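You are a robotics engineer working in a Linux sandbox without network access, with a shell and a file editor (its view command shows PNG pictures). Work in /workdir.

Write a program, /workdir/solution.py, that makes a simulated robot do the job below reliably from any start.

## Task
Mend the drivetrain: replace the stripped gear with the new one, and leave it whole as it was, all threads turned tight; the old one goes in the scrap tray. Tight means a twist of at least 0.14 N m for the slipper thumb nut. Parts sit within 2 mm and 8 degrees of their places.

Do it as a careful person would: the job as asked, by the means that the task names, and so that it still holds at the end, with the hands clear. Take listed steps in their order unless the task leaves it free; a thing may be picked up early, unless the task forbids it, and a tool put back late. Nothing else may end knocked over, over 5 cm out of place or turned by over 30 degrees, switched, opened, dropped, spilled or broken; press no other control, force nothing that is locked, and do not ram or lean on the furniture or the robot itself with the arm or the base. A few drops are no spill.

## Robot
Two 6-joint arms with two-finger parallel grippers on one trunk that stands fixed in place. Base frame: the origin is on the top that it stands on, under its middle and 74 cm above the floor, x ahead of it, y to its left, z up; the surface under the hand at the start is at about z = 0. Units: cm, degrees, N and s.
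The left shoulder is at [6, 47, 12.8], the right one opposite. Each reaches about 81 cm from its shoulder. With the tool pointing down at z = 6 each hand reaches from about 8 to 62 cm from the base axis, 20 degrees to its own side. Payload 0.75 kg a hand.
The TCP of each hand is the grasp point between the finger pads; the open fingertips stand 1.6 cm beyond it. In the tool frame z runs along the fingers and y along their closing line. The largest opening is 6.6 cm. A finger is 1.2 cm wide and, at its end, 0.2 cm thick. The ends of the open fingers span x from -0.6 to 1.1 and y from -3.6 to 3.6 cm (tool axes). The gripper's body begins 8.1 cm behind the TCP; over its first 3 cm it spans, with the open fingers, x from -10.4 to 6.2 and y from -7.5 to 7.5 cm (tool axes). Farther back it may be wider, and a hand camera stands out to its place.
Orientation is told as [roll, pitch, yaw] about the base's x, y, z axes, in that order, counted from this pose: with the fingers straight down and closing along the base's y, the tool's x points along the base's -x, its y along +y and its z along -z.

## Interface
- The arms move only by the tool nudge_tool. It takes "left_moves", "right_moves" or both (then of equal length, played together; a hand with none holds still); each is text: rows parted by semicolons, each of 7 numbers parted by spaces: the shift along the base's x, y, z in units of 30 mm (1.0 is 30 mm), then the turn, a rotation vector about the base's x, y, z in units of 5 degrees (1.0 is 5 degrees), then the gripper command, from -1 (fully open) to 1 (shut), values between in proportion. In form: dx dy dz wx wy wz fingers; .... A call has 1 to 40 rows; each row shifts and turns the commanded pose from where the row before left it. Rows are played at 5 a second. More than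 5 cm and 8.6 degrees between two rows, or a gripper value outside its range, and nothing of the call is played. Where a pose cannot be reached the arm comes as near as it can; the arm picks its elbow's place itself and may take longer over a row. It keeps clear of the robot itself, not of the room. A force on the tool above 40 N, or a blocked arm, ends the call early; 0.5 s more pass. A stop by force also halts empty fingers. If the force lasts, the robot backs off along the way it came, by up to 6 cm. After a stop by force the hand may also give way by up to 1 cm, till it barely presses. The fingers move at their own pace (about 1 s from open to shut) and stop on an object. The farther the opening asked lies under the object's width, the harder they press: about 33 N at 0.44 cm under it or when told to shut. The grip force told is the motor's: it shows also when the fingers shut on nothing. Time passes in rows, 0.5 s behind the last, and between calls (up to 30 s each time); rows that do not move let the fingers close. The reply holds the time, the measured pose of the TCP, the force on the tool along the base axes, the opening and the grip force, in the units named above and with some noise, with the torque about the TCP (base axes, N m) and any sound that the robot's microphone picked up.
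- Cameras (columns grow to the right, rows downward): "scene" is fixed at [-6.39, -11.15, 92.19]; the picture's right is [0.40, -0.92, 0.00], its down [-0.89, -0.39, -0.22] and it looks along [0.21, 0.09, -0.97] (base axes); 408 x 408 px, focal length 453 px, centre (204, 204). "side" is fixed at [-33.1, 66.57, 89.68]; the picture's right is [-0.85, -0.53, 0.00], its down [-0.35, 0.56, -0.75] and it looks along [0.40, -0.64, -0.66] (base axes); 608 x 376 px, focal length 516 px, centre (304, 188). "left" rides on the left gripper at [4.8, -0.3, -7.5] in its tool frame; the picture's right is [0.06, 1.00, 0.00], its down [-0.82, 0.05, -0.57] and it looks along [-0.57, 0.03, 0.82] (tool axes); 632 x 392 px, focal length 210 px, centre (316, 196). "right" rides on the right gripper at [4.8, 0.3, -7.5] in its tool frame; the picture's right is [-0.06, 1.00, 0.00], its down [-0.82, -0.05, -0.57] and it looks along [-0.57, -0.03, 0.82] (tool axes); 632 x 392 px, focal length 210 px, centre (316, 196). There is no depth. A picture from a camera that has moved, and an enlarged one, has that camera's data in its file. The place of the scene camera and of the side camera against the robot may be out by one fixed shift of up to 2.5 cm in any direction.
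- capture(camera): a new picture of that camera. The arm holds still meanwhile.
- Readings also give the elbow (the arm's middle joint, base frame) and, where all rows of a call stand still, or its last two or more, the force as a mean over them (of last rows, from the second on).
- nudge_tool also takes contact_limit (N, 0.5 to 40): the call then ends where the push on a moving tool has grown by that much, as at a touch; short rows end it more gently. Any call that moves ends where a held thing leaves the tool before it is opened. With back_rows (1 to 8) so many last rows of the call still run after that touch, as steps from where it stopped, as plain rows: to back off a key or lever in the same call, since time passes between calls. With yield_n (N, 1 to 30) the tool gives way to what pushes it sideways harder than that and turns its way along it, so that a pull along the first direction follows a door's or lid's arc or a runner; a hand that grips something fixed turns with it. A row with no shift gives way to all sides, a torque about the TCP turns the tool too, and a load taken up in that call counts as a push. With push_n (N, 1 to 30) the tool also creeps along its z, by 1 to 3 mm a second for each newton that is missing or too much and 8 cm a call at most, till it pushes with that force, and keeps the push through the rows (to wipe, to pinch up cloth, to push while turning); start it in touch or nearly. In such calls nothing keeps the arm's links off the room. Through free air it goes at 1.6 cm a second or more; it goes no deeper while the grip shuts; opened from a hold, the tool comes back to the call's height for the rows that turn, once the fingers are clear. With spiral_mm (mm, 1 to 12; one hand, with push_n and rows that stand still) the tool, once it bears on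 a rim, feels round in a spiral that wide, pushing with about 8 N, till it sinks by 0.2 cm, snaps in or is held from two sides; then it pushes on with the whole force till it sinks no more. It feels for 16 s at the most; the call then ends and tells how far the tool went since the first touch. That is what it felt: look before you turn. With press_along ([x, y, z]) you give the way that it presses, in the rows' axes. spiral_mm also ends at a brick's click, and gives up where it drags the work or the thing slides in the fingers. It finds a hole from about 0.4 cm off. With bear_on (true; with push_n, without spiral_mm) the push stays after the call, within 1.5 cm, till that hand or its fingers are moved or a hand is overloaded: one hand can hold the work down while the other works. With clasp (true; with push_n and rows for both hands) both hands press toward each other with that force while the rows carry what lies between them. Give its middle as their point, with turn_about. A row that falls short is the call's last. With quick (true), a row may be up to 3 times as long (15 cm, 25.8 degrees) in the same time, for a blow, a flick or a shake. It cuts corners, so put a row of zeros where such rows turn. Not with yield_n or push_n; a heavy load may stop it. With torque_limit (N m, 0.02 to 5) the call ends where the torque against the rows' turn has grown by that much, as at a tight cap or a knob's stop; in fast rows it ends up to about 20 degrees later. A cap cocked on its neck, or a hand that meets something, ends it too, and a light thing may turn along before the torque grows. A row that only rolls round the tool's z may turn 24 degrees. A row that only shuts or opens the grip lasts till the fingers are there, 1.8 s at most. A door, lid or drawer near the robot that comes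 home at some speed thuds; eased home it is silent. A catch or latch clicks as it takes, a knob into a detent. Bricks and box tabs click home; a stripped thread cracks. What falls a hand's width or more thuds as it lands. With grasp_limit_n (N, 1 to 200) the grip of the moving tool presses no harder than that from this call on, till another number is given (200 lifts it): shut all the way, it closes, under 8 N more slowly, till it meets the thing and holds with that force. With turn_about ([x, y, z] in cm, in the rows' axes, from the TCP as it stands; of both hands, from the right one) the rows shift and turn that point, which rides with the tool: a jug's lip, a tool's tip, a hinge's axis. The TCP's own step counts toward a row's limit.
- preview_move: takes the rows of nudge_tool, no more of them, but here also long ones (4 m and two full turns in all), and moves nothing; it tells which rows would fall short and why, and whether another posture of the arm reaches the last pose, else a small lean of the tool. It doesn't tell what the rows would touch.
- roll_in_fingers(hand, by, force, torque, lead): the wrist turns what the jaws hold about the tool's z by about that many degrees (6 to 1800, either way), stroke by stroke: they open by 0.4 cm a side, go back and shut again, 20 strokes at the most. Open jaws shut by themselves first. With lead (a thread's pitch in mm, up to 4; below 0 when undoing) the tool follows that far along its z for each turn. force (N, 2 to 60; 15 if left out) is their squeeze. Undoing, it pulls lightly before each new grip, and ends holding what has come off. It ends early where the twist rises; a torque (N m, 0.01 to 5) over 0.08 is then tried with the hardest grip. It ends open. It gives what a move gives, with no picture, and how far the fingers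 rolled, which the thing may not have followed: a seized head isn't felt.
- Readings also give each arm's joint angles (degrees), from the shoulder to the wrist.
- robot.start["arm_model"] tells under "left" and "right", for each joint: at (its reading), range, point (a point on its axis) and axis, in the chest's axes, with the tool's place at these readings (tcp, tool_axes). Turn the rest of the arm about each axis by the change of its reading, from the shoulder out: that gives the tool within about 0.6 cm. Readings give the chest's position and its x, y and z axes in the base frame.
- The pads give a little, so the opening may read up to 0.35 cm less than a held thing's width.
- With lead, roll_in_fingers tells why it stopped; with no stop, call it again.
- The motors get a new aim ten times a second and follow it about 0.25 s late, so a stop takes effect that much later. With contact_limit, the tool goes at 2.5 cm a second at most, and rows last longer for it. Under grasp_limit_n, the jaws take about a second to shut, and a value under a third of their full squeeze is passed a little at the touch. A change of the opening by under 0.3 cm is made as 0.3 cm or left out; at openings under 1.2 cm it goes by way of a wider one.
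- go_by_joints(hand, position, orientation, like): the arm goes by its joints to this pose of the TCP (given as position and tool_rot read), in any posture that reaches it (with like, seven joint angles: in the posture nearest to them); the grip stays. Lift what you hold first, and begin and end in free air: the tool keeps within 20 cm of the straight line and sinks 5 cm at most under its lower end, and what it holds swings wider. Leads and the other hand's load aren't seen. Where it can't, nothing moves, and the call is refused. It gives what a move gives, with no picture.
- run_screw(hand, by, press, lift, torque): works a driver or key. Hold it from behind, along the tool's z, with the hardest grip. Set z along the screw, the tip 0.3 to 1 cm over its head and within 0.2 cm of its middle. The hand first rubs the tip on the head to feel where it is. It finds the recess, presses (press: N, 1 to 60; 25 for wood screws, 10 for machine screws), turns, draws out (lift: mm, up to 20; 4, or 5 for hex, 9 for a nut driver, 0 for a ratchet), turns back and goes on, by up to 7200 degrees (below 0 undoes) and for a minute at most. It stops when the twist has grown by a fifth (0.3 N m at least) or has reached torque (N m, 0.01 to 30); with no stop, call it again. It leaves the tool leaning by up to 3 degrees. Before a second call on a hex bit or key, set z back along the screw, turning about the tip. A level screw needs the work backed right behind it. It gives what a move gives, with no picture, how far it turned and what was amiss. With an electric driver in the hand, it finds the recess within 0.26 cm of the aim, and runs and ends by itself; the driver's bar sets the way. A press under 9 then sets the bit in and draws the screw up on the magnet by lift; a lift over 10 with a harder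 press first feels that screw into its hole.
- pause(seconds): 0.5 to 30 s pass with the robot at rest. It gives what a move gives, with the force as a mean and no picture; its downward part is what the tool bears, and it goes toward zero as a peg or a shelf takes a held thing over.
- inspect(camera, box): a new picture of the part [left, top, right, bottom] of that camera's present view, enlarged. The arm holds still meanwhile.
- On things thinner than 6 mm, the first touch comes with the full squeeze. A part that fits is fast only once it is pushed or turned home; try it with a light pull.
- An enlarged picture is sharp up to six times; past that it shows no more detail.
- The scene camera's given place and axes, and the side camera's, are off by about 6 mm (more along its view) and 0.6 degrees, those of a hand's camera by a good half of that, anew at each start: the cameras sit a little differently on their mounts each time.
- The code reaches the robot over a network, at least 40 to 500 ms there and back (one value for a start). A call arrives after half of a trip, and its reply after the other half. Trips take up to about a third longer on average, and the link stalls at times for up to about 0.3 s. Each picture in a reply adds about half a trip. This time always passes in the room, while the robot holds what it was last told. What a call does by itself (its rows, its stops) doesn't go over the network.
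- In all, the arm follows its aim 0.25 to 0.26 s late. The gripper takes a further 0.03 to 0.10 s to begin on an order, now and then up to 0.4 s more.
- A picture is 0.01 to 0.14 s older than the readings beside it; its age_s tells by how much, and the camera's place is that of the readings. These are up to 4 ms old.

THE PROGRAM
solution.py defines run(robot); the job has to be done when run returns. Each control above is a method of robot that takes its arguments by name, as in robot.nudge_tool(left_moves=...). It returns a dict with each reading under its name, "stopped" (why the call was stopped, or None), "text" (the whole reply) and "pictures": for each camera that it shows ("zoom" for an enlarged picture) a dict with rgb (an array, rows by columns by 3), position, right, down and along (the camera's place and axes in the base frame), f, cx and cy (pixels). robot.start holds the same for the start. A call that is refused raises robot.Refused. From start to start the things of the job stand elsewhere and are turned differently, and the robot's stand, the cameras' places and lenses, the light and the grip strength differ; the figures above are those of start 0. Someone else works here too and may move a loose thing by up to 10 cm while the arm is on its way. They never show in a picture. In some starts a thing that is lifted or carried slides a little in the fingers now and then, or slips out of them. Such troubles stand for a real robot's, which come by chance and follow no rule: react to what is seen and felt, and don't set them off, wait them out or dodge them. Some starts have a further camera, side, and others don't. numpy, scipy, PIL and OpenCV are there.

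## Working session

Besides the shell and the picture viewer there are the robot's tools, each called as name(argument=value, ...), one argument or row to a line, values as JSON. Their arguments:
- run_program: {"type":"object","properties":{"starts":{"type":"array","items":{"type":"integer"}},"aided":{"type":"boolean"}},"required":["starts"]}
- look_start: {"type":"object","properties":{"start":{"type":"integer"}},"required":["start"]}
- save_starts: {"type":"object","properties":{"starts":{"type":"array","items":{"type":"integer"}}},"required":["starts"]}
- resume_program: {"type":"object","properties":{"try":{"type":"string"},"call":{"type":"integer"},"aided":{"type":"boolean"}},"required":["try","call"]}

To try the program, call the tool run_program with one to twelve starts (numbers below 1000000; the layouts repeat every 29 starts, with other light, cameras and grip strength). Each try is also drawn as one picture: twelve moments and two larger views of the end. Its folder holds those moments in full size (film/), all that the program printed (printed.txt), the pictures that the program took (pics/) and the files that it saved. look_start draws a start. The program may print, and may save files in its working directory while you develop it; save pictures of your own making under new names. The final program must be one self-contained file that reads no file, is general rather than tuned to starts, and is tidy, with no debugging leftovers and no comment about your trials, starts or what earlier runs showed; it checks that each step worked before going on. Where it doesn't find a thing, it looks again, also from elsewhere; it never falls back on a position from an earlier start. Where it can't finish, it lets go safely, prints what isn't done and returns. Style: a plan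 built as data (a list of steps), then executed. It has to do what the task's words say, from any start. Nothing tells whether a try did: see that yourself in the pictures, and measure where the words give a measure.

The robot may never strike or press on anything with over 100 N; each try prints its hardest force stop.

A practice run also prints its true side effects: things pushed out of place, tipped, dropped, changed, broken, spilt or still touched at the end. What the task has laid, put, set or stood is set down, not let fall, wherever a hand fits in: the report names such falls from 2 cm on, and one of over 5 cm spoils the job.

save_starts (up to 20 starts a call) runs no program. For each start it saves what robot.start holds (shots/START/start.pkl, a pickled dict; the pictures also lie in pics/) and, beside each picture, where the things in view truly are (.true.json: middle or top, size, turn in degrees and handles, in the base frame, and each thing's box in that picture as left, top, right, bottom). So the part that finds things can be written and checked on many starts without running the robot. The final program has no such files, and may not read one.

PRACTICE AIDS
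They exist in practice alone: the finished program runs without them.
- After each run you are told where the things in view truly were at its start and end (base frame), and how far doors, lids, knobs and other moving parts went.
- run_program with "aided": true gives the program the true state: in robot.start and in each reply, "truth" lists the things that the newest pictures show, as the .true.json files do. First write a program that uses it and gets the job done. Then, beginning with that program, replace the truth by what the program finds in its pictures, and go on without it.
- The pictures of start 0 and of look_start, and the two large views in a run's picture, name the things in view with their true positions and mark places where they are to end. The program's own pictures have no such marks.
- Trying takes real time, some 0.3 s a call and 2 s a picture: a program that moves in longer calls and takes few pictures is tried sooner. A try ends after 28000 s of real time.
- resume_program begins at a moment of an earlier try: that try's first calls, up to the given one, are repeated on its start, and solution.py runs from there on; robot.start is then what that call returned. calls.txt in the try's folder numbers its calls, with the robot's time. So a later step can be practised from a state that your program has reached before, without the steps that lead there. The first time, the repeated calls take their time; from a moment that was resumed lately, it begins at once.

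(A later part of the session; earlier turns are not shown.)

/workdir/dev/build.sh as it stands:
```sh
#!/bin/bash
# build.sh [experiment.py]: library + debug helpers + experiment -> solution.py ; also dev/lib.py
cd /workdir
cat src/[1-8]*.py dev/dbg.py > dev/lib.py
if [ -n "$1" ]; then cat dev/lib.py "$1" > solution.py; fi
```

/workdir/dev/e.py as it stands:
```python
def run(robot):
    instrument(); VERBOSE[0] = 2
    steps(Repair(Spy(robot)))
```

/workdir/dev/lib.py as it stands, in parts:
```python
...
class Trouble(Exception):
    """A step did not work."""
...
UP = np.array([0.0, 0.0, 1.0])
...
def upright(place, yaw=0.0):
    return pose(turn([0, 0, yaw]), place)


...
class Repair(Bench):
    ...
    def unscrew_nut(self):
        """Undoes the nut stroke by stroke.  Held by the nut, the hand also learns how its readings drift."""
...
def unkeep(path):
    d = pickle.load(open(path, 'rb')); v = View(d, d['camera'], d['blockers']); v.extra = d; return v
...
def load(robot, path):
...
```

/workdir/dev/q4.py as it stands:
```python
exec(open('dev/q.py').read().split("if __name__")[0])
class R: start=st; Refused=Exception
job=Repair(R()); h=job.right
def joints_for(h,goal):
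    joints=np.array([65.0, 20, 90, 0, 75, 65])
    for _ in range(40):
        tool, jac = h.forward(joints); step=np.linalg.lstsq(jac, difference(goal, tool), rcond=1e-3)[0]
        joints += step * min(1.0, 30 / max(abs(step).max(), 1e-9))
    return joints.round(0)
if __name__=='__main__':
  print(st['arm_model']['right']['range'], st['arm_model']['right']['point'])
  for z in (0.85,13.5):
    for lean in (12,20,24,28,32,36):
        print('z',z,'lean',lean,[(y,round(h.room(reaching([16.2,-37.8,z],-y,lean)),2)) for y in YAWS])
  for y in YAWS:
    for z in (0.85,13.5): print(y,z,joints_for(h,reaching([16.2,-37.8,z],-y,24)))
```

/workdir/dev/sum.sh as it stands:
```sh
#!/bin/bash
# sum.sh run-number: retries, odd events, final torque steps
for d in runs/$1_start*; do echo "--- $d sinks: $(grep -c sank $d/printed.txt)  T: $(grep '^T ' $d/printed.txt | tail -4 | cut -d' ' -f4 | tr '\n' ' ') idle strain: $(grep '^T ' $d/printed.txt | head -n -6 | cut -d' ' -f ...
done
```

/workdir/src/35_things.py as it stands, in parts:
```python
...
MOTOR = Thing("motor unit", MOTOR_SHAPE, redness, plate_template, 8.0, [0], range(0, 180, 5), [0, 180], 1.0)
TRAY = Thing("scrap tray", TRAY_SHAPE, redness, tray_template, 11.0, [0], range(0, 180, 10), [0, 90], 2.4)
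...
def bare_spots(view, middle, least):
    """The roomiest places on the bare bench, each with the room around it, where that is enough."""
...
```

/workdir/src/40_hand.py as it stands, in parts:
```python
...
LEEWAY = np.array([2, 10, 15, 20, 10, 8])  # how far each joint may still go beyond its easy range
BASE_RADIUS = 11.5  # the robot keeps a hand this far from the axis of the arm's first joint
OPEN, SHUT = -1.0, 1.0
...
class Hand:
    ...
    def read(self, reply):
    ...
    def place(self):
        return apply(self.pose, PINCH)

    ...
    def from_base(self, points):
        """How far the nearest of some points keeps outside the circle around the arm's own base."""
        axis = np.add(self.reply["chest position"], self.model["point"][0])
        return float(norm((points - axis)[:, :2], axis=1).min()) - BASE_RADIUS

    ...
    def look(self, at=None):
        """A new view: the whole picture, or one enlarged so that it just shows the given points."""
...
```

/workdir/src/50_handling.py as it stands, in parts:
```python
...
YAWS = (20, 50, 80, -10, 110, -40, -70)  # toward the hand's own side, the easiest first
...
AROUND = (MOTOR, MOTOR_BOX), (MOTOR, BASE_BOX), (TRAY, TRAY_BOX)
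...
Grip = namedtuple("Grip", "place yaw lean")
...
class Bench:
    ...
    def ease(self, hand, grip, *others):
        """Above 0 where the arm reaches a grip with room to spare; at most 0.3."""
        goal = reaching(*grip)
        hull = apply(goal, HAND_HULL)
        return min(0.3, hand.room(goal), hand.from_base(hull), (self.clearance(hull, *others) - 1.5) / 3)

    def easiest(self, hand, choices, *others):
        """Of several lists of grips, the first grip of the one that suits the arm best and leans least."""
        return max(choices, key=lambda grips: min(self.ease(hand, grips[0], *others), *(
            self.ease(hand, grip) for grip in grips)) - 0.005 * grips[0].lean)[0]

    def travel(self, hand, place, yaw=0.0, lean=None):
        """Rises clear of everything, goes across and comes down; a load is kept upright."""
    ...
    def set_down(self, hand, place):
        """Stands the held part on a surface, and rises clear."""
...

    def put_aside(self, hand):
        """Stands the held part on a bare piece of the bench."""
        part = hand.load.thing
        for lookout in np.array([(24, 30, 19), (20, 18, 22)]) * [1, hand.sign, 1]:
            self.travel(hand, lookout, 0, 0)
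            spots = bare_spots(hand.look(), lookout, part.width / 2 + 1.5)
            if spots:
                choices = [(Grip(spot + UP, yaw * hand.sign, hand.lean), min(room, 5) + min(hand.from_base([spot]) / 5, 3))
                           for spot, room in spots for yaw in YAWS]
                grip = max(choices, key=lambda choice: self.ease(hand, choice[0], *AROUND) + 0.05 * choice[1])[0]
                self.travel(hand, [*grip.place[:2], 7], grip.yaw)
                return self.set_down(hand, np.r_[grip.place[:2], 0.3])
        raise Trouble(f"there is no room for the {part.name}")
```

```bash
cd /workdir; python3 - <<'EOF'
s=open('src/50_handling.py').read()
i=s.index('    def put_aside'); 
s=s[:i]+'''    def put_aside(self, hand):
        """Stands the held part on a bare piece of the bench that is roomy and easy to reach."""

        def merit(choice):
            grip, room = choice
            return self.ease(hand, grip, *AROUND) + 0.05 * min(room, 5) + 0.015 * min(hand.from_base([grip.place]), 15)

        part = hand.load.thing
        for lookout in np.array([(24, 30, 19), (20, 18, 22)]) * [1, hand.sign, 1]:
            self.travel(hand, lookout, 0, 0)
            spots = bare_spots(hand.look(), lookout, part.width / 2 + 1.5)
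            if spots:
                choices = [(Grip(spot + UP, yaw * hand.sign, hand.lean), room) for spot, room in spots for yaw in YAWS]
                grip = max(choices, key=merit)[0]
                self.travel(hand, [*grip.place[:2], 7], grip.yaw)
                return self.set_down(hand, np.r_[grip.place[:2], 0.3])
        raise Trouble(f"there is no room for the {part.name}")


'''
open('src/50_handling.py','w').write(s)
EOF
awk 'length>120' src/*.py; dev/build.sh; cat > dev/q9.py <<'EOF'
exec(open('dev/q4.py').read().rsplit("if __name__",1)[0])
for d in sorted(glob.glob('runs/03[79]_start*')):
    stt=pickle.load(open(d+'/unscrew_nut.state','rb')); job.at=stt['job']['at']; lean=stt['job']['stroke'][0]
    fs=[f for f in sorted(glob.glob(d+'/v*_rw.pkl')) if int(f.split('/v')[-1][:3])>stt['n']]
    v=unkeep(fs[0]); spots=bare_spots(v,np.array([24,-30,19]),2.5)
    ch=[(Grip(s+UP,-y,lean),r) for s,r in spots for y in YAWS]
    E=[job.ease(h,c[0],*AROUND) for c in ch]
    out=[]
    for w in (0,0.01,0.015,0.025):
        i=int(np.argmax([e+0.05*min(c[1],5)+w*min(h.from_base([c[0].place]),15) for e,c in zip(E,ch)]))
        out.append('%s y%d room %.1f ease %.2f'%(ch[i][0].place[:2],ch[i][0].yaw,ch[i][1],E[i]))
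    print(d[-4:],' | '.join(out))
job.at={TRAY.name:upright([17.2,-25.5,0],-79),MOTOR.name:upright([18,-3.7,0],-66)}
for lean in (20,24,28): print(job.easiest(h,[[Grip(np.array([16.2,-37.8,.85]),-y,lean)] for y in YAWS],*AROUND))
EOF
python3 dev/q9.py
```

```text
1001 [ 24. -38.] y-20 room 7.5 ease 0.30 | [ 24. -34.] y-50 room 5.9 ease 0.30 | [ 24. -34.] y-50 room 5.9 ease 0.30 | [ 26. -36.] y-50 room 4.7 ease 0.30
1002 [ 24. -28.] y-20 room 5.0 ease 0.30 | [ 26. -22.] y-20 room 7.1 ease 0.30 | [ 26. -22.] y-20 room 7.1 ease 0.30 | [ 26. -22.] y-20 room 7.1 ease 0.30
1003 [ 24. -38.] y-20 room 7.6 ease 0.30 | [ 24. -30.] y-20 room 5.4 ease 0.30 | [ 26. -26.] y-50 room 4.5 ease 0.30 | [ 26. -26.] y-50 room 4.5 ease 0.30
1004 [ 24. -38.] y-20 room 6.9 ease 0.30 | [ 26. -38.] y-20 room 5.2 ease 0.30 | [ 26. -38.] y-20 room 5.2 ease 0.30 | [ 26. -36.] y-20 room 4.7 ease 0.30
1005 [ 24. -38.] y-20 room 7.7 ease 0.30 | [ 26. -36.] y-20 room 5.3 ease 0.30 | [ 26. -26.] y-20 room 4.1 ease 0.30 | [ 26. -26.] y-20 room 4.1 ease 0.30
1006 [ 24. -38.] y-20 room 7.1 ease 0.30 | [ 26. -32.] y-20 room 4.8 ease 0.30 | [ 26. -30.] y-20 room 4.5 ease 0.30 | [ 26. -30.] y-20 room 4.5 ease 0.30
1007 [ 22. -36.] y-20 room 7.2 ease 0.30 | [ 22. -28.] y-50 room 6.2 ease 0.30 | [ 24. -28.] y-50 room 4.6 ease 0.30 | [ 24. -28.] y-50 room 4.6 ease 0.30
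1008 [ 24. -38.] y-20 room 6.5 ease 0.30 | [ 26. -36.] y-20 room 5.6 ease 0.30 | [ 26. -36.] y-20 room 5.6 ease 0.30 | [ 26. -36.] y-20 room 5.6 ease 0.30
1009 [ 24. -40.] y-20 room 6.2 ease 0.30 | [ 26. -36.] y-20 room 4.8 ease 0.30 | [ 26. -36.] y-20 room 4.8 ease 0.30 | [ 26. -28.] y-20 room 3.1 ease 0.30
1010 [ 22. -38.] y-20 room 7.5 ease 0.30 | [ 26. -20.] y-20 room 5.8 ease 0.30 | [ 26. -20.] y-20 room 5.8 ease 0.30 | [ 26. -20.] y-20 room 5.8 ease 0.30
1011 [ 24. -38.] y-20 room 7.6 ease 0.30 | [ 24. -30.] y-20 room 4.9 ease 0.30 | [ 24. -30.] y-20 room 4.9 ease 0.30 | [ 26. -30.] y-50 room 4.2 ease 0.30
1012 [ 26. -40.] y-20 room 5.6 ease 0.30 | [ 24. -20.] y-50 room 5.1 ease 0.30 | [ 24. -20.] y-50 room 5.1 ease 0.30 | [ 24. -20.] y-50 room 5.1 ease 0.30
2001 [ 24. -38.] y-20 room 7.8 ease 0.30 | [ 28. -22.] y-20 room 4.3 ease 0.30 | [ 28. -22.] y-20 room 4.3 ease 0.30 | [ 28. -22.] y-20 room 4.3 ease 0.30
2002 [ 24. -38.] y-20 room 7.1 ease 0.30 | [ 26. -26.] y-80 room 4.8 ease 0.30 | [ 26. -26.] y-80 room 4.8 ease 0.30 | [ 26. -26.] y-80 room 4.8 ease 0.30
2003 [ 20. -36.] y-20 room 5.0 ease 0.30 | [ 26. -24.] y-20 room 5.7 ease 0.30 | [ 26. -24.] y-20 room 5.7 ease 0.30 | [ 26. -24.] y-20 room 5.7 ease 0.30
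2004 [ 24. -38.] y-20 room 6.5 ease 0.30 | [ 26. -20.] y-20 room 6.2 ease 0.30 | [ 26. -20.] y-20 room 6.2 ease 0.30 | [ 26. -20.] y-20 room 6.2 ease 0.30
2005 [ 24. -30.] y-20 room 5.0 ease 0.30 | [ 24. -28.] y-20 room 5.1 ease 0.30 | [ 24. -28.] y-20 room 5.1 ease 0.30 | [ 24. -28.] y-20 room 5.1 ease 0.30
2006 [ 24. -38.] y-20 room 7.7 ease 0.30 | [ 26. -36.] y-20 room 4.9 ease 0.30 | [ 26. -36.] y-20 room 4.9 ease 0.30 | [ 26. -30.] y-80 room 3.2 ease 0.30
2007 [ 24. -38.] y-20 room 7.5 ease 0.30 | [ 26. -36.] y-20 room 5.1 ease 0.30 | [ 26. -36.] y-20 room 5.1 ease 0.30 | [ 26. -36.] y-20 room 5.1 ease 0.30
2008 [ 24. -38.] y-20 room 7.1 ease 0.30 | [ 24. -22.] y-80 room 6.7 ease 0.30 | [ 24. -22.] y-80 room 6.7 ease 0.30 | [ 24. -22.] y-80 room 6.7 ease 0.30
2009 [ 26. -40.] y-20 room 6.2 ease 0.30 | [ 26. -38.] y-20 room 5.7 ease 0.30 | [ 26. -38.] y-20 room 5.7 ease 0.30 | [ 28. -26.] y-20 room 3.2 ease 0.30
2010 [ 24. -38.] y-20 room 8.0 ease 0.30 | [ 26. -22.] y70 room 6.5 ease 0.30 | [ 26. -22.] y70 room 6.5 ease 0.30 | [ 26. -22.] y70 room 6.5 ease 0.30
2011 [ 24. -38.] y-20 room 7.2 ease 0.30 | [ 26. -26.] y-20 room 4.8 ease 0.30 | [ 26. -26.] y-20 room 4.8 ease 0.30 | [ 26. -26.] y-20 room 4.8 ease 0.30
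2012 [ 24. -24.] y-50 room 6.6 ease 0.30 | [ 24. -24.] y-50 room 6.6 ease 0.30 | [ 24. -24.] y-50 room 6.6 ease 0.30 | [ 24. -24.] y-50 room 6.6 ease 0.30
Grip(place=array([ 16.2 , -37.8 ,   0.85]), yaw=40, lean=20)
Grip(place=array([ 16.2 , -37.8 ,   0.85]), yaw=70, lean=24)
Grip(place=array([ 16.2 , -37.8 ,   0.85]), yaw=10, lean=28)
```

```bash
cd /workdir; python3 - <<'EOF'
s=open('src/50_handling.py').read(); old=open('keep/final_c.py').read()
i=s.index('    def put_aside'); a=old.index('    def put_aside'); b=old.index('# ----',a)
open('src/50_handling.py','w').write(s[:i]+old[a:b])
s=open('src/40_hand.py').read()
s=s.replace("BASE_RADIUS = 11.5  # the robot keeps a hand this far from the axis of the arm's first joint","BASE_RADIUS = 12.5  # nearer to the axis of the arm's first joint, the hand may meet the arm's base")
open('src/40_hand.py','w').write(s)
EOF
cat src/*.py | diff - keep/final_c.py; dev/build.sh dev/e.py; python3 dev/q9.py | tail -3
```

```text
432c432
<     share, count = (0.55, 25) if thing.width else (0.8, 50)
---
>     share, count = (0.55, 25) if thing.width else (0.7, 50)
436,439d435
< def best_of(fits):
<     return max(filter(None, fits), key=lambda fit: fit.share, default=None)
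< 
< 
455c451
<     return best_of(fits)
---
>     return max(fits, key=lambda fit: fit.share, default=None)
491d486
< BASE_RADIUS = 12.5  # nearer to the axis of the arm's first joint, the hand may meet the arm's base
572,576d566
<     def from_base(self, points):
<         """How far the nearest of some points keeps outside the circle around the arm's own base."""
<         axis = np.add(self.reply["chest position"], self.model["point"][0])
<         return float(norm((points - axis)[:, :2], axis=1).min()) - BASE_RADIUS
< 
725c715
< YAWS = (20, 50, 80, -10, 110, -40, -70)  # toward the hand's own side, the easiest first
---
> YAWS = (20, 50, 80, -10, 110, -40)  # toward the hand's own side, the easiest first
757,758c747
<         hull = apply(goal, HAND_HULL)
<         return min(0.3, hand.room(goal), hand.from_base(hull), (self.clearance(hull, *others) - 1.5) / 3)
---
>         return min(0.3, hand.room(goal), (self.clearance(apply(goal, HAND_HULL), *others) - 1.5) / 3)
801c790
<             return best_of(refine(view, thing, guess, factor * thing.reach) for factor in (0.6, 1.4))
---
>             return refine(view, thing, guess, 0.6 * thing.reach) or refine(view, thing, guess, 1.4 * thing.reach)
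Grip(place=array([ 16.2 , -37.8 ,   0.85]), yaw=40, lean=20)
Grip(place=array([ 16.2 , -37.8 ,   0.85]), yaw=40, lean=24)
Grip(place=array([ 16.2 , -37.8 ,   0.85]), yaw=40, lean=28)
```

run_program(
  starts=[4008,4009,3010,3003],
)

```text
start 4008: the program ran to its end; ended at 737 s after 498 calls; force stops 0; side effects: none; picture: runs/045_start4008/film.png
truly, at the start (base frame, cm): motor unit middle [18.7, -5.1, 4.5], turned -66.0 degrees; new gear middle [16.3, 14.0, 1.9], turned -99.0 degrees; slipper thumb nut middle [18.0, -3.7, 9.2], turned -66.0 degrees; stripped gear middle [18.0, -3.7, 8.0], turned -66.0 degrees; scrap top [17.5, -24.9, 0.4], turned -80.0 degrees; leaflet middle [40.2, -9.1, 13.3], turned -83.0 degrees; orange phase lead middle [40.3, -50.9, 1.0]; orange bullet plug middle [49.5, -48.7, 1.3], turned -90.0 degrees; second lead board middle [42.8, -50.9, 0.4], turned -90.0 degrees; scrap tray middle [17.5, -24.9, 1.4], turned -80.0 degrees; orange bullet plug middle [49.5, -53.1, 1.3], turned -90.0 degrees; spares board middle [13.8, 14.3, 1.0], turned -99.0 degrees; blue phase lead middle [40.4, 36.7, 1.0]; blue bullet plug middle [49.5, 34.5, 1.3], turned -90.0 degrees; blue bullet plug middle [49.5, 38.9, 1.3], turned -90.0 degrees; first lead board middle [42.8, 41.2, 0.4], turned -90.0 degrees
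truly, at the end (base frame, cm): motor unit middle [18.7, -5.2, 4.5], turned -66.0 degrees; new gear middle [18.0, -3.7, 8.0], turned -66.0 degrees; slipper thumb nut middle [18.0, -3.7, 9.2], turned -142.0 degrees; stripped gear middle [16.9, -24.9, 0.9], turned -54.0 degrees; scrap top [17.3, -24.7, 0.4], turned -80.0 degrees; scrap tray middle [17.3, -24.7, 1.4], turned -80.0 degrees; blue phase lead middle [40.4, 36.7, 1.0]; spares board middle [13.7, 14.4, 1.0], turned -98.0 degrees; first lead board middle [42.8, 41.2, 0.4], turned -90.0 degrees; leaflet middle [40.2, -9.1, 13.3], turned -83.0 degrees; orange phase lead middle [40.3, -50.9, 1.0]; blue bullet plug middle [49.5, 34.5, 1.3], turned -90.0 degrees; second lead board middle [42.8, -50.9, 0.4], turned -90.0 degrees; orange bullet plug middle [49.5, -48.7, 1.3], turned -90.0 degrees; orange bullet plug middle [49.5, -53.1, 1.3], turned -90.0 degrees
.............................................................................................................................................................................................................................................................................................................................................................................................................................................................................................................................................................................................................................................................................................................................................................................................................................................................................................................................................................................................................................................................................................................................................................................................................................................................................................................................................................................................................................................................................................................................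......................................................................................................................................................................................................................................................................................................................................................................................................................................................................................................................................................................................................................................................................................................................................................................................................................................................................................................................................................................................................................................................................

start 4009: the program ran to its end; ended at 877 s after 602 calls; force stops 3, the hardest at 50 N; side effects: none; picture: runs/045_start4009/film.png
truly, at the start (base frame, cm): motor unit middle [16.7, -7.6, 4.5], turned -91.0 degrees; new gear middle [10.1, 15.6, 1.9], turned -102.0 degrees; slipper thumb nut middle [16.7, -6.0, 9.2], turned -91.0 degrees; stripped gear middle [16.7, -6.0, 8.0], turned -91.0 degrees; scrap top [10.5, -28.1, 0.4], turned -81.0 degrees; leaflet middle [38.7, -5.5, 13.3], turned -86.0 degrees; orange phase lead middle [35.4, -50.9, 1.0]; second lead board middle [37.8, -50.9, 0.4], turned -90.0 degrees; scrap tray middle [10.5, -28.1, 1.4], turned -81.0 degrees; orange bullet plug middle [44.6, -48.7,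 1.3], turned -90.0 degrees; spares board middle [7.7, 16.2, 1.0], turned -102.0 degrees; orange bullet plug middle [44.6, -53.1, 1.3], turned -90.0 degrees; blue phase lead middle [35.4, 36.7, 1.0]
truly, at the end (base frame, cm): motor unit middle [16.7, -7.6, 4.5], turned -91.0 degrees; new gear middle [16.7, -6.0, 8.0], turned -91.0 degrees; slipper thumb nut middle [16.7, -6.0, 9.2], turned -12.0 degrees; stripped gear middle [9.1, -27.0, 0.9], turned -45.0 degrees; scrap top [10.2, -27.6, 0.4], turned -80.0 degrees; scrap tray middle [10.2, -27.6, 1.4], turned -80.0 degrees; blue phase lead middle [35.4, 36.7, 1.0]; first lead board middle [37.8, 41.2, 0.4], turned -90.0 degrees; spares board middle [7.7, 16.2, 1.0], turned -102.0 degrees; blue bullet plug middle [44.5, 34.5, 1.3], turned -90.0 degrees; orange phase lead middle [35.4, -50.9, 1.0]; leaflet middle [38.7, -5.5, 13.3], turned -86.0 degrees; second lead board middle [37.8, -50.9, 0.4], turned -90.0 degrees; orange bullet plug middle [44.6, -48.7, 1.3], turned -90.0 degrees; orange bullet plug middle [44.6, -53.1, 1.3], turned -90.0 degrees
........................................................................................................................................................................................................................................................................................................................................................................................................................................................................................................................................................................................................................................................................................................................................................................................................................................................................................................................................................................................................................................................................................................................................................................................................................................................................................................................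...........................................................................................................................................................................................................................................................................................................................................................................................................................................................................................................................................................................................................................................................................................................................................................................................................................................................................................................................................................................................................................................................................................................................................................................................................................................................................

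start 3010: the program ran to its end; ended at 1081 s after 591 calls; force stops 0; side effects: none; picture: runs/045_start3010/film.png
truly, at the start (base frame, cm): motor unit middle [19.8, -1.2, 4.5], turned -126.0 degrees; new gear middle [14.9, 21.3, 1.9], turned -86.0 degrees; slipper thumb nut middle [20.7, 0.1, 9.2], turned -126.0 degrees; stripped gear middle [20.7, 0.1, 8.0], turned -126.0 degrees; scrap top [16.2, -25.0, 0.4], turned -100.0 degrees; leaflet middle [43.7, -0.3, 13.3], turned -96.0 degrees; scrap tray middle [16.2, -25.0, 1.4], turned -100.0 degrees; spares board middle [12.4, 21.1, 1.0], turned -86.0 degrees; blue phase lead middle [40.4, 41.7, 1.0]; blue bullet plug middle [49.5, 39.5, 1.3], turned -90.0 degrees; orange phase lead middle [40.3, -45.9, 1.0]; second lead board middle [42.8, -45.9, 0.4], turned -90.0 degrees; blue bullet plug middle [49.5, 43.9, 1.3], turned -90.0 degrees; first lead board middle [42.8, 46.2, 0.4], turned -90.0 degrees
truly, at the end (base frame, cm): motor unit middle [19.8, -1.2, 4.5], turned -127.0 degrees; new gear middle [20.7, 0.0, 8.0], turned -67.0 degrees; slipper thumb nut middle [20.7, 0.1, 9.2], turned -155.0 degrees; stripped gear middle [16.2, -25.1, 0.9], turned 162.0 degrees; scrap top [16.3, -24.9, 0.4], turned -101.0 degrees; scrap tray middle [16.3, -24.9, 1.4], turned -101.0 degrees; spares board middle [12.4, 21.2, 1.0], turned -86.0 degrees; blue phase lead middle [40.4, 41.7, 1.0]; orange phase lead middle [40.3, -45.9, 1.0]; second lead board middle [42.8, -45.9, 0.4], turned -90.0 degrees; first lead board middle [42.8, 46.2, 0.4], turned -90.0 degrees; yellow phase lead middle [40.3, 50.7, 1.0]; blue bullet plug middle [49.5, 39.5, 1.3], turned -90.0 degrees; orange bullet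 plug middle [49.5, -43.7, 1.3], turned -90.0 degrees; blue bullet plug middle [49.5, 43.9, 1.3], turned -90.0 degrees; yellow bullet plug middle [49.5, 48.5, 1.3], turned -90.0 degrees
......................................................................................................................................................................................................................................................................................................................................................................................................................................................................................................................................................................................................................................................................................................................................................................................................................................................................................................................................................................................................................................................................................................................................................................................................................................................................................................................................................................................................................................................................................................................................................................................................................................................................................................................................................................................................................................................................................................................................................................................................................................................................................................................................................................................................................................................................................................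.............................................................................................................................................................................................................................................................................................

start 3003: the program ran to its end; ended at 898 s after 635 calls; force stops 0; side effects: none; picture: runs/045_start3003/film.png
truly, at the start (base frame, cm): motor unit middle [22.8, -1.6, 4.5], turned -87.0 degrees; new gear middle [18.1, 22.4, 1.9], turned -106.0 degrees; slipper thumb nut middle [22.7, 0.0, 9.2], turned -87.0 degrees; stripped gear middle [22.7, 0.0, 8.0], turned -87.0 degrees; scrap top [13.0, -23.5, 0.4], turned -84.0 degrees; leaflet middle [42.6, 0.6, 13.3], turned -85.0 degrees; scrap tray middle [13.0, -23.5, 1.4], turned -84.0 degrees; spares board middle [15.7, 23.1, 1.0], turned -106.0 degrees; blue phase lead middle [40.4, 41.7, 1.0]; orange phase lead middle [40.3, -45.9, 1.0]; blue bullet plug middle [49.5, 39.5, 1.3], turned -90.0 degrees; second lead board middle [42.8, -45.9, 0.4], turned -90.0 degrees; orange bullet plug middle [49.5, -43.7, 1.3], turned -90.0 degrees; first lead board middle [42.8, 46.2, 0.4], turned -90.0 degrees; blue bullet plug middle [49.5, 43.9, 1.3], turned -90.0 degrees; orange bullet plug middle [49.5, -48.1, 1.3], turned -90.0 degrees
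truly, at the end (base frame, cm): motor unit middle [22.7, -2.6, 4.5], turned -88.0 degrees; new gear middle [22.6, -1.0, 8.0], turned -81.0 degrees; slipper thumb nut middle [22.6, -1.0, 9.2], turned -74.0 degrees; stripped gear middle [12.9, -23.6, 0.9], turned -25.0 degrees; scrap top [13.2, -23.4, 0.4], turned -84.0 degrees; spares board middle [15.7, 23.1, 1.0], turned -106.0 degrees; scrap tray middle [13.2, -23.4, 1.4], turned -84.0 degrees; blue phase lead middle [40.4, 41.7, 1.0]; orange phase lead middle [40.3, -45.9, 1.0]; second lead board middle [42.8, -45.9, 0.4], turned -90.0 degrees; first lead board middle [42.8, 46.2, 0.4], turned -90.0 degrees; yellow phase lead middle [40.3, 50.7, 1.0]; orange bullet plug middle [49.5, -43.7, 1.3], turned -90.0 degrees; blue bullet plug middle [49.5, 39.5, 1.3], turned -90.0 degrees; orange bullet plug middle [49.5, -48.1, 1.3], turned -90.0 degrees; blue bullet plug middle [49.5, 43.9, 1.3], turned -90.0 degrees
.........................................................................................................................................................................................................................................................................................................................................................................................................................................................................................................................................................................................................................................................................................................................................................................................................................................................................................................................................................................................................................................................................................................................................................................................................................................................................................................................................................................................................................................................................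..........................................................................................................................................................................................................................................................................................................................................................................................................................................................................................................................................................................................................................................................................................................................................................................................................................................................................................................................................................................................................................................................................................................................
```

```bash
cd /workdir; dev/sum.sh 045; grep -n -B12 -A6 '!!' runs/045_start4009/printed.txt | cut -c1-190 | head -120; grep "see v.* nut" runs/045_start4008/printed.txt | cut -c1-100
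```

```text
--- runs/045_start3003 sinks: 5  T: -0.09 0.17 0.30 0.35  idle strain: 0.04 nut z: 8.525 away: FFFFFTF fails: 3
--- runs/045_start3010 sinks: 4  T: 0.11 0.16 0.26 0.30  idle strain: 0.00 nut z: 8.535 away: FFFTF fails: 1
--- runs/045_start4008 sinks: 4  T: 0.08 0.16 0.25 0.35  idle strain: 0.00 nut z: 8.533 away: FFFTF fails: 2
--- runs/045_start4009 sinks: 5  T: 0.12 0.20 0.29 0.25  idle strain: 0.00 nut z:  away: FFFTF fails: 1
Trying to lift the stripped gear off: the stripped gear has slipped from the fingers.
  LOAD NOT SEEN v038 stripped gear [-0.    0.11 -0.44] lean [0.3 0.4] yaw -11.6 share 0.98 210 gap 4.88 
Trying to lift the stripped gear off: the check did not bear it out.
  LOAD NOT SEEN v040 stripped gear [-0.    0.11 -0.44] lean [0.1 0.4] yaw -11.6 share 0.98 210 gap 4.73 
  see v051 r stripped gear WIDE NONE tilt [7.8 1.9]
  !! c274 stopped in row 1 (right hand): the force on the tool passed its limit at 50 N (the readings are from after the stop); the commanded pose is now the measured one
  !! c276 stopped in row 1 (right hand): the force on the tool passed its limit at 44 N (the readings are from after the stop); the commanded pose is now the measured one
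Trying to put the stripped gear in the scrap tray: the right hand is held up: stopped in row 1 (right hand): the force on the tool passed its limit at 44 N (the readings 
  !! c290 stopped in row 1 (right hand): the force on the tool passed its limit at 43 N (the readings are from after the stop); the commanded pose is now the measured one
  LOAD NOT SEEN v070 stripped gear [-0.03 -0.87 -0.63] lean [-0.7  0.5] yaw 67.7 share 0.94 109 gap 4.88 
  LOAD NOT SEEN v073 stripped gear [-0.01 -0.87 -0.64] lean [-0.5 -0.8] yaw 67.7 share 1.00 87 gap 4.88 
114-  see v019 r motor unit [16.73 -5.76 -0.19] lean [-0.  0.] yaw -88.9 share 1.00 167 tilt [1.  2.5]
115-   go r [16.7 -6.1 10.5] in 0.15 n 1  [-0.12  0.01 -0.02  0.26  0.06  0.11]
116-c115 t210 gap r [16.83  -5.795  9.506] yaw -90.2 lean 19.9 J1 73.8 F [2. 7. 0.] Mz 0.03 gap 2.11 
117-  grasp nut [-0.04 -0.1  -0.82] lean [-0. -0.] yaw 1.3 gap 2.11
118-c116 t214 twist 120 r [16.882 -6.183  9.438] yaw 29.5 lean 19.9 J1 69.7 F [ -6. -16.   1.] Mz -0.13 gap 1.96 
119-c117 t215 gap r [16.924 -6.051  9.327] yaw 30.1 lean 21.6 J1 69.7 F [ -4. -10.  -1.] Mz 0.02 gap 4.06 
120-c118 t219 twist -120 r [16.853 -5.891  9.527] yaw -90.5 lean 18.5 J1 74.0 F [ 4. 11. -1.] Mz -0.02 gap 4.06 
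121-  see v020 r motor unit [16.73 -5.76 -0.19] lean [0. 0.] yaw -88.9 share 1.00 173 tilt [1.  2.5]
122-c120 t222 gap r [16.845 -5.901  9.537] yaw -90.5 lean 18.5 J1 74.0 F [ 3. 10.  0.] Mz -0.03 gap 2.07 
123-  grasp nut [-0.14 -0.12 -0.83] lean [-0.  0.] yaw 1.6 gap 2.07
124-c121 t226 twist 121 r [17.025 -6.076  9.446] yaw 29.4 lean 18.5 J1 69.8 F [ -4. -12.   1.] Mz -0.11 gap 1.97 
125-c122 t227 gap r [17.024 -6.069  9.446] yaw 29.7 lean 18.5 J1 69.9 F [ -4. -10.   3.] Mz -0.09 gap 2.02 
126:  !! c123 stopped in row 9 (right hand): the held thing left the tool; the commanded pose is now the measured one None []
127-c123 t230 rise 2.00 r [17.281 -5.82  11.434] yaw 29.9 lean 18.5 J1 69.8 F [-1. -3. -0.] Mz -0.01 gap 0.0 
128-c124 t231 gap r [17.291 -5.82  11.434] yaw 29.9 lean 19.7 J1 69.8 F [-0. -4.  0.] Mz -0.03 gap 4.0 
129-  COMES AWAY False undone 5.32
130-c125 t235 twist -120 r [17.18  -5.681 11.237] yaw -90.0 lean 16.8 J1 73.8 F [ 4. 12. -0.] Mz -0.03 gap 4.0 
131-  see v021 r motor unit [16.81 -5.77 -0.16] lean [-0.  0.] yaw -89.2 share 1.00 199 tilt [1.  2.6]
132-   go r [16.8 -6.1 10.5] in 0.15 n 2  [-0.14  0.01  0.03 -0.02  0.31  0.34]
133-c129 t239 gap r [16.788 -5.788  9.388] yaw -90.1 lean 20.3 J1 73.7 F [ 2. 10.  0.] Mz 0.03 gap 2.07 
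134-  grasp nut [-0.02  0.02 -0.63] lean [-0. -0.] yaw 0.9 gap 2.07
135-c130 t243 twist 120 r [17.045 -6.078  9.36 ] yaw 29.3 lean 20.3 J1 69.4 F [ -5. -14.   1.] Mz -0.13 gap 2.07 
136-c131 t244 gap r [17.049 -6.08   9.359] yaw 29.6 lean 20.3 J1 69.5 F [ -3. -10.   2.] Mz -0.13 gap 2.12 
137:  !! c132 stopped in row 9 (right hand): the held thing left the tool; the commanded pose is now the measured one None []
138-c132 t248 rise 2.00 r [16.999 -5.941 11.149] yaw 29.9 lean 20.3 J1 69.6 F [-1. -2. -0.] Mz -0.02 gap 0.0 
139-c133 t249 gap r [16.999 -5.941 11.149] yaw 29.9 lean 21.8 J1 69.6 F [-0. -2. -1.] Mz -0.02 gap 4.0 
140-  COMES AWAY False undone 5.65
141-c134 t253 twist -120 r [16.818 -5.782 11.07 ] yaw -90.1 lean 19.0 J1 73.9 F [ 5. 12.  0.] Mz -0.01 gap 4.0 
142-  see v022 r motor unit [16.77 -5.78 -0.19] lean [ 0. -0.] yaw -89.1 share 1.00 191 tilt [1.  2.5]
143-   go r [16.8 -6.2 10.5] in 0.15 n 2  [-0.12  0.03  0.14  0.29 -0.17  0.25]
144-c138 t257 gap r [16.815 -5.859  9.264] yaw -90.0 lean 19.7 J1 73.7 F [-0. -2.  2.] Mz -0.01 gap 2.11 
145-  grasp nut [-0.08 -0.05 -0.5 ] lean [ 0. -0.] yaw 0.9 gap 2.11
146-c139 t261 twist 120 r [17.101 -6.062  9.207] yaw 28.7 lean 19.7 J1 69.4 F [ -5. -11.   1.] Mz -0.12 gap 2.11 
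147-c140 t262 gap r [17.097 -6.054  9.205] yaw 29.4 lean 19.7 J1 69.5 F [ -4. -11.  -1.] Mz -0.13 gap 2.16 
148-c141 t265 rise 2.00 r [17.124 -5.918 10.967] yaw 29.3 lean 19.7 J1 69.6 F [ 1.  3. -6.] Mz -0.02 gap 2.07 
149:  !! c142 stopped in row 1 (right hand): the held thing left the tool; the commanded pose is now the measured one None []
150-c142 t266 rise 0.70 r [17.064 -5.853 11.356] yaw 29.3 lean 19.7 J1 69.6 F [-0. -2. -1.] Mz -0.04 gap 0.0 
151-c143 t268 gap r [17.064 -5.853 11.356] yaw 29.3 lean 21.4 J1 69.6 F [-1. -2. -1.] Mz -0.03 gap 4.0 
152-  COMES AWAY False undone 5.98
153-c144 t272 twist -119 r [16.946 -5.661 11.337] yaw -90.1 lean 18.5 J1 73.8 F [ 4. 12.  1.] Mz -0.02 gap 4.0 
154-  see v023 r motor unit [16.78 -5.78 -0.19] lean [0. 0.] yaw -89.1 share 0.99 190 tilt [1.  2.6]
155-   go r [16.8 -6.2 10.5] in 0.15 n 1  [-0.05  0.1   0.1   0.27  0.27  0.31]
--
186-===== set_nut_aside c173 t308 
187-c174 t310 gap r [ 24.14  -23.797   3.856] yaw -79.8 lean 20.0 J1 42.1 F [ 3.  4. -5.] Mz 0.0 gap 6.56 
188-  grip [16.8 -5.8  7.9] -77 36 ease 0.24
189-c175 t312 rise 9.64 r [ 24.124 -23.76   13.156] yaw -79.6 lean 19.9 J1 42.1 F [ 1.  1. -6.] Mz -0.11 gap 6.56 
190-   go r [16.9 -6.4 14.4] in 1.0 n 1  [-0.12  0.29  0.64  2.17 -0.74  0.15]
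191-  see v028 r motor unit [16.41 -5.91 -0.46] lean [ 0. -0.] yaw -88.7 share 0.98 226 tilt [1.3 2.1]
192-   go r [16.6 -6.5 11. ] in 0.2 n 1  [-0.08  0.09 -0.11  0.07  0.18 -0.15]
193-  see v029 r motor unit [16.24 -5.87 -0.45] lean [ 0. -0.] yaw -88.4 share 0.99 223 tilt [1.1 1.9]
194-   go r [16.4 -6.5  8.5] in 0.15 n 2  [ 0.07 -0.02  0.02 -0.24 -0.03 -0.12]
195-  see v030 r motor unit [16.14 -5.8  -0.41] lean [0. 0.] yaw -88.0 share 1.00 215 tilt [1.  1.7]
196-c183 t321 gap r [16.197 -5.857  7.562] yaw -77.2 lean 36.1 J1 67.0 F [ 2. -1.  4.] Mz 0.13 gap 4.86 
197-  grasp stripped gear [-0.07 -0.04 -0.47] lean [-0. -0.] yaw -10.9 gap 4.86
198:  !! c184 stopped in row 11 (right hand): the held thing left the tool; the commanded pose is now the measured one None []
199-c184 t325 rise 2.40 r [17.432 -5.977  9.305] yaw -78.8 lean 36.1 J1 65.5 F [-0. -2.  0.] Mz -0.17 gap 1.94 
200-Trying to lift the stripped gear off: the stripped gear has slipped from the fingers.
201-c185 t326 gap r [17.269 -5.999  9.294] yaw -78.2 lean 36.3 J1 65.7 F [0. 3. 2.] Mz 0.04 gap 6.6 
202-c186 t328 rise 4.21 r [17.287 -5.974 13.391] yaw -78.3 lean 36.0 J1 65.7 F [ 1.  1. -7.] Mz -0.15 gap 6.6 
203-  see v031 r motor unit [16.36 -5.87 -0.46] lean [-0. -0.] yaw -88.7 share 0.99 228 tilt [1.2 2. ]
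204-  see v034 r stripped gear WIDE [16.04 -5.88  6.89] lean [ 0.5 -1. ] yaw 24.7 share 0.70 81 tilt [1.2 2. ]
--
271-  see v056 r stripped gear WIDE [ 17.56 -38.24   0.06] lean [4.1 1.6] yaw 17.4 share 0.99 115 tilt [7.8 1.9]
272-c259 t405 rise 9.56 r [ 22.416 -38.824  13.652] yaw -20.5 lean 11.4 J1 25.6 F [ 1. -0. -6.] Mz 0.01 gap 6.58 
273-   go r [ 18.2 -38.2  14.4] in 1.0 n 1  [-0.08 -0.06 -0.07 -0.08 -1.14  0.13]
274-  see v057 r stripped gear [ 17.53 -37.49  -0.17] lean [3.9 1.6] yaw 16.9 share 0.87 101 tilt [7.6 2.6]
275-   go r [ 18.1 -37.4   5.3] in 0.4 n 1  [ 0.23  0.06  0.03  0.2  -0.59  0.  ]
276-  see v060 r stripped gear WIDE [ 17.74 -38.19  -0.24] lean [1.9 1.2] yaw 17.5 share 0.92 107 tilt [7.5 2.8]
277-   go r [ 18.3 -38.1  14.5] in 1.0 n 1  [-0.08 -0.04 -0.06 -0.39  1.06  0.22]
278-  see v061 r stripped gear [ 17.55 -37.51  -0.18] lean [2.4 1.2] yaw 16.3 share 0.89 103 tilt [7.5 2.8]
279-   go r [ 18.1 -37.4   5.3] in 0.4 n 2  [-0.12 -0.1  -0.2  -0.35  0.43  0.08]
280-  see v062 r stripped gear [ 17.76 -38.15  -0.23] lean [3.  1.5] yaw 17.7 share 0.95 110 tilt [7.4 3. ]
281-   go r [ 18.3 -38.1   2.8] in 0.12 n 1  [ 0.08  0.07  0.06 -0.16 -0.31 -0.32]
282-  see v063 r stripped gear [ 17.76 -38.37  -0.08] lean [4.2 1.8] yaw 49.4 share 0.74 86 tilt [7.5 2.8]
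283:  !! c274 stopped in row 1 (right hand): the force on the tool passed its limit at 50 N (the readings are from after the stop); the commanded pose is now the measured one None []
284:  !! c276 stopped in row 1 (right hand): the force on the tool passed its limit at 44 N (the readings are from after the stop); the commanded pose is now the measured one None []
285-Trying to put the stripped gear in the scrap tray: the right hand is held up: stopped in row 1 (right hand): the force on the tool passed its limit at 44 N (the readings are from after t
286-c277 t428 rise 12.69 r [ 17.873 -38.207  13.347] yaw 11.2 lean 27.8 J1 31.3 F [ 0.  1. -6.] Mz -0.05 gap 6.58 
287-  see v064 r scrap tray [  9.95 -27.71  -0.52] lean [0. 0.] yaw 101.9 share 0.81 88 tilt [3.9 1.1]
288-  see v065 r stripped gear [ 17.92 -38.4   -0.18] lean [2.5 1.1] yaw 76.6 share 0.92 107 tilt [3.9 1.1]
289-  SEEN stripped gear on scrap tray [-12.112  -5.588   0.333]
290-c280 t430 gap r [ 17.921 -38.26   13.38 ] yaw 11.1 lean 26.8 J1 31.3 F [ 0.  1. -6.] Mz 0.02 gap 6.58 
291-  see v066 r stripped gear [ 17.93 -38.4   -0.2 ] lean [1.9 0.5] yaw 75.8 share 0.91 106 tilt [3.9 1.1]
292-   go r [ 18.4 -38.3   5.3] in 0.4 n 2  [ 0.03  0.03  0.05  0.51 -0.15  0.21]
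293-  see v067 r stripped gear [ 17.78 -38.54  -0.15] lean [1.4 1. ] yaw 77.6 share 0.88 102 tilt [3.9 0.9]
294-   go r [ 18.3 -38.4   2.9] in 0.12 n 1  [-0.05  0.07 -0.04 -0.17  0.2  -0.07]
295-  see v068 r stripped gear [ 17.73 -38.54  -0.13] lean [1.  0.8] yaw 78.1 share 0.93 108 tilt [3.9 0.9]
296:  !! c290 stopped in row 1 (right hand): the force on the tool passed its limit at 43 N (the readings are from after the stop); the commanded pose is now the measured one None []
297-   go r [ 18.2 -38.5   1.4] in 0.08 n 6 FAILED [-0.07 -0.   -0.18 -0.5  -0.56 -0.73]
298-  see v069 r stripped gear [ 17.72 -38.6   -0.14] lean [1. 1.] yaw 77.9 share 0.94 109 tilt [3.9 0.9]
299-c294 t445 gap r [ 17.604 -37.76    0.521] yaw 10.2 lean 28.2 J1 29.1 F [-2.  4. 26.] Mz -0.22 gap 4.9 
300-  grasp stripped gear [-0.03 -0.85 -0.66] lean [1.2 0.8] yaw 67.8 gap 4.9
301-c295 t447 rise 1.50 r [ 17.796 -38.307   1.697] yaw 9.6 lean 27.4 J1 29.0 F [ 0.  0. -7.] Mz -0.06 gap 4.88 
302-  LOAD NOT SEEN v070 stripped gear [-0.03 -0.87 -0.63] lean [-0.7  0.5] yaw 67.7 share 0.94 109 gap 4.88 
--
395-  see v106 r motor unit [17.1  -6.05 -0.28] lean [-0.  0.] yaw -89.5 share 1.00 152 tilt [1.4 2.9]
396-   go r [17.4 -5.9 11.3] in 0.048 n 2  [ 0.02  0.02  0.1  -0.06  0.15  0.41]
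397-  load v107 nut [ 0.04 -0.01 -0.99] lean [ 0.1 -0.1] yaw 4.6 share 0.92 58 gap 1.96 
398-  see v108 r motor unit [17.11 -6.04 -0.3 ] lean [-0.  0.] yaw -89.4 share 1.00 152 tilt [1.4 2.8]
399-c409 t570 step -0.15 r [17.054 -6.223 10.019] yaw 30.3 lean 20.3 J1 69.7 F [0. 1. 1.] Mz -0.04 gap 1.96 
400-c410 t571 step -0.15 r [17.033 -6.118  9.948] yaw 30.1 lean 20.3 J1 69.7 F [-1. -2.  2.] Mz 0.08 gap 1.96 
401-c411 t572 step -0.15 r [17.04  -6.061  9.72 ] yaw 30.0 lean 20.3 J1 69.7 F [-4. -8.  0.] Mz 0.06 gap 1.97 
402-c412 t572 step -0.15 r [17.041 -6.069  9.719] yaw 30.0 lean 20.3 J1 69.7 F [ 3. 10. 12.] Mz 0.06 gap 1.96 
403-c413 t573 step -0.15 r [17.041 -6.069  9.719] yaw 30.0 lean 20.3 J1 69.7 F [ 4.  9. 13.] Mz 0.04 gap 1.96 
404-c414 t574 sank True in 6 r [17.041 -6.068  9.719] yaw 29.9 lean 20.3 J1 69.7 F [3. 7. 9.] Mz 0.02 gap 1.96 
405-c415 t578 twist -120 r [16.861 -5.771  9.814] yaw -90.4 lean 20.3 J1 74.9 F [ 2. 11.  2.] Mz -0.02 gap 1.97 
406-c416 t579 gap r [16.861 -5.77   9.804] yaw -90.5 lean 20.3 J1 75.2 F [ 4. 12.  1.] Mz -0.03 gap 2.02 
407:  !! c417 stopped in row 8 (right hand): the held thing left the tool; the commanded pose is now the measured one None []
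408-c417 t582 rise 2.00 r [16.95  -5.682 11.66 ] yaw -90.4 lean 20.3 J1 75.1 F [1. 2. 1.] Mz -0.03 gap 0.2 
409-c418 t583 gap r [16.897 -5.67  11.661] yaw -90.4 lean 17.4 J1 75.1 F [-0. -0. -0.] Mz 0.02 gap 4.0 
410-  COMES AWAY False undone 5.92
411-  see v109 r motor unit [16.82 -5.77 -0.14] lean [-0. -0.] yaw -89.1 share 1.00 205 tilt [0.9 2.7]
412-  see v110 r nut [16.82 -5.77  8.82] lean [-0.2  0.1] yaw -88.9 share 1.00 58 tilt [0.9 2.7]
413-  SEEN nut on motor unit [-0.002 -0.005  8.966]
  see v027 r nut [ 23.83 -37.98   0.15] lean [-0.5  0.8] yaw 1.8 share 1.00 71 tilt [-2.7  1.1]
  see v060 r nut [ 23.68 -37.86  -0.03] lean [-0.6  1. ] yaw 1.5 share 1.00 62 tilt [-2.6  0.9]
  see v063 r nut WIDE [ 17.99 -36.12   0.13] lean [-0.5 -0.2] yaw -14.6 share 1.00 53 tilt [-2.6  0.
  see v064 r nut [ 17.13 -36.19  -0.25] lean [-0.6 -0.2] yaw -24.2 share 1.00 59 tilt [-2.7 -0.8]
  see v065 r nut [ 17.13 -36.29  -0.12] lean [-0.5 -0. ] yaw -24.1 share 1.00 61 tilt [-2.6 -0.9]
  see v066 r nut [ 17.14 -36.3   -0.11] lean [-0.3  0.1] yaw -24.1 share 1.00 62 tilt [-2.6 -0.9]
  see v067 r nut [ 17.14 -36.31  -0.1 ] lean [0.  0.1] yaw -24.0 share 1.00 62 tilt [-2.6 -0.8]
  see v076 r nut [17.71 -3.21  9.34] lean [-0.5 -0.1] yaw -67.9 share 1.00 61 tilt [-2.3 -1.8]
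  see v096 r nut [17.69 -3.14  8.94] lean [-0.9 -0.6] yaw -130.7 share 1.00 63 tilt [-2.4 -1.6]
```

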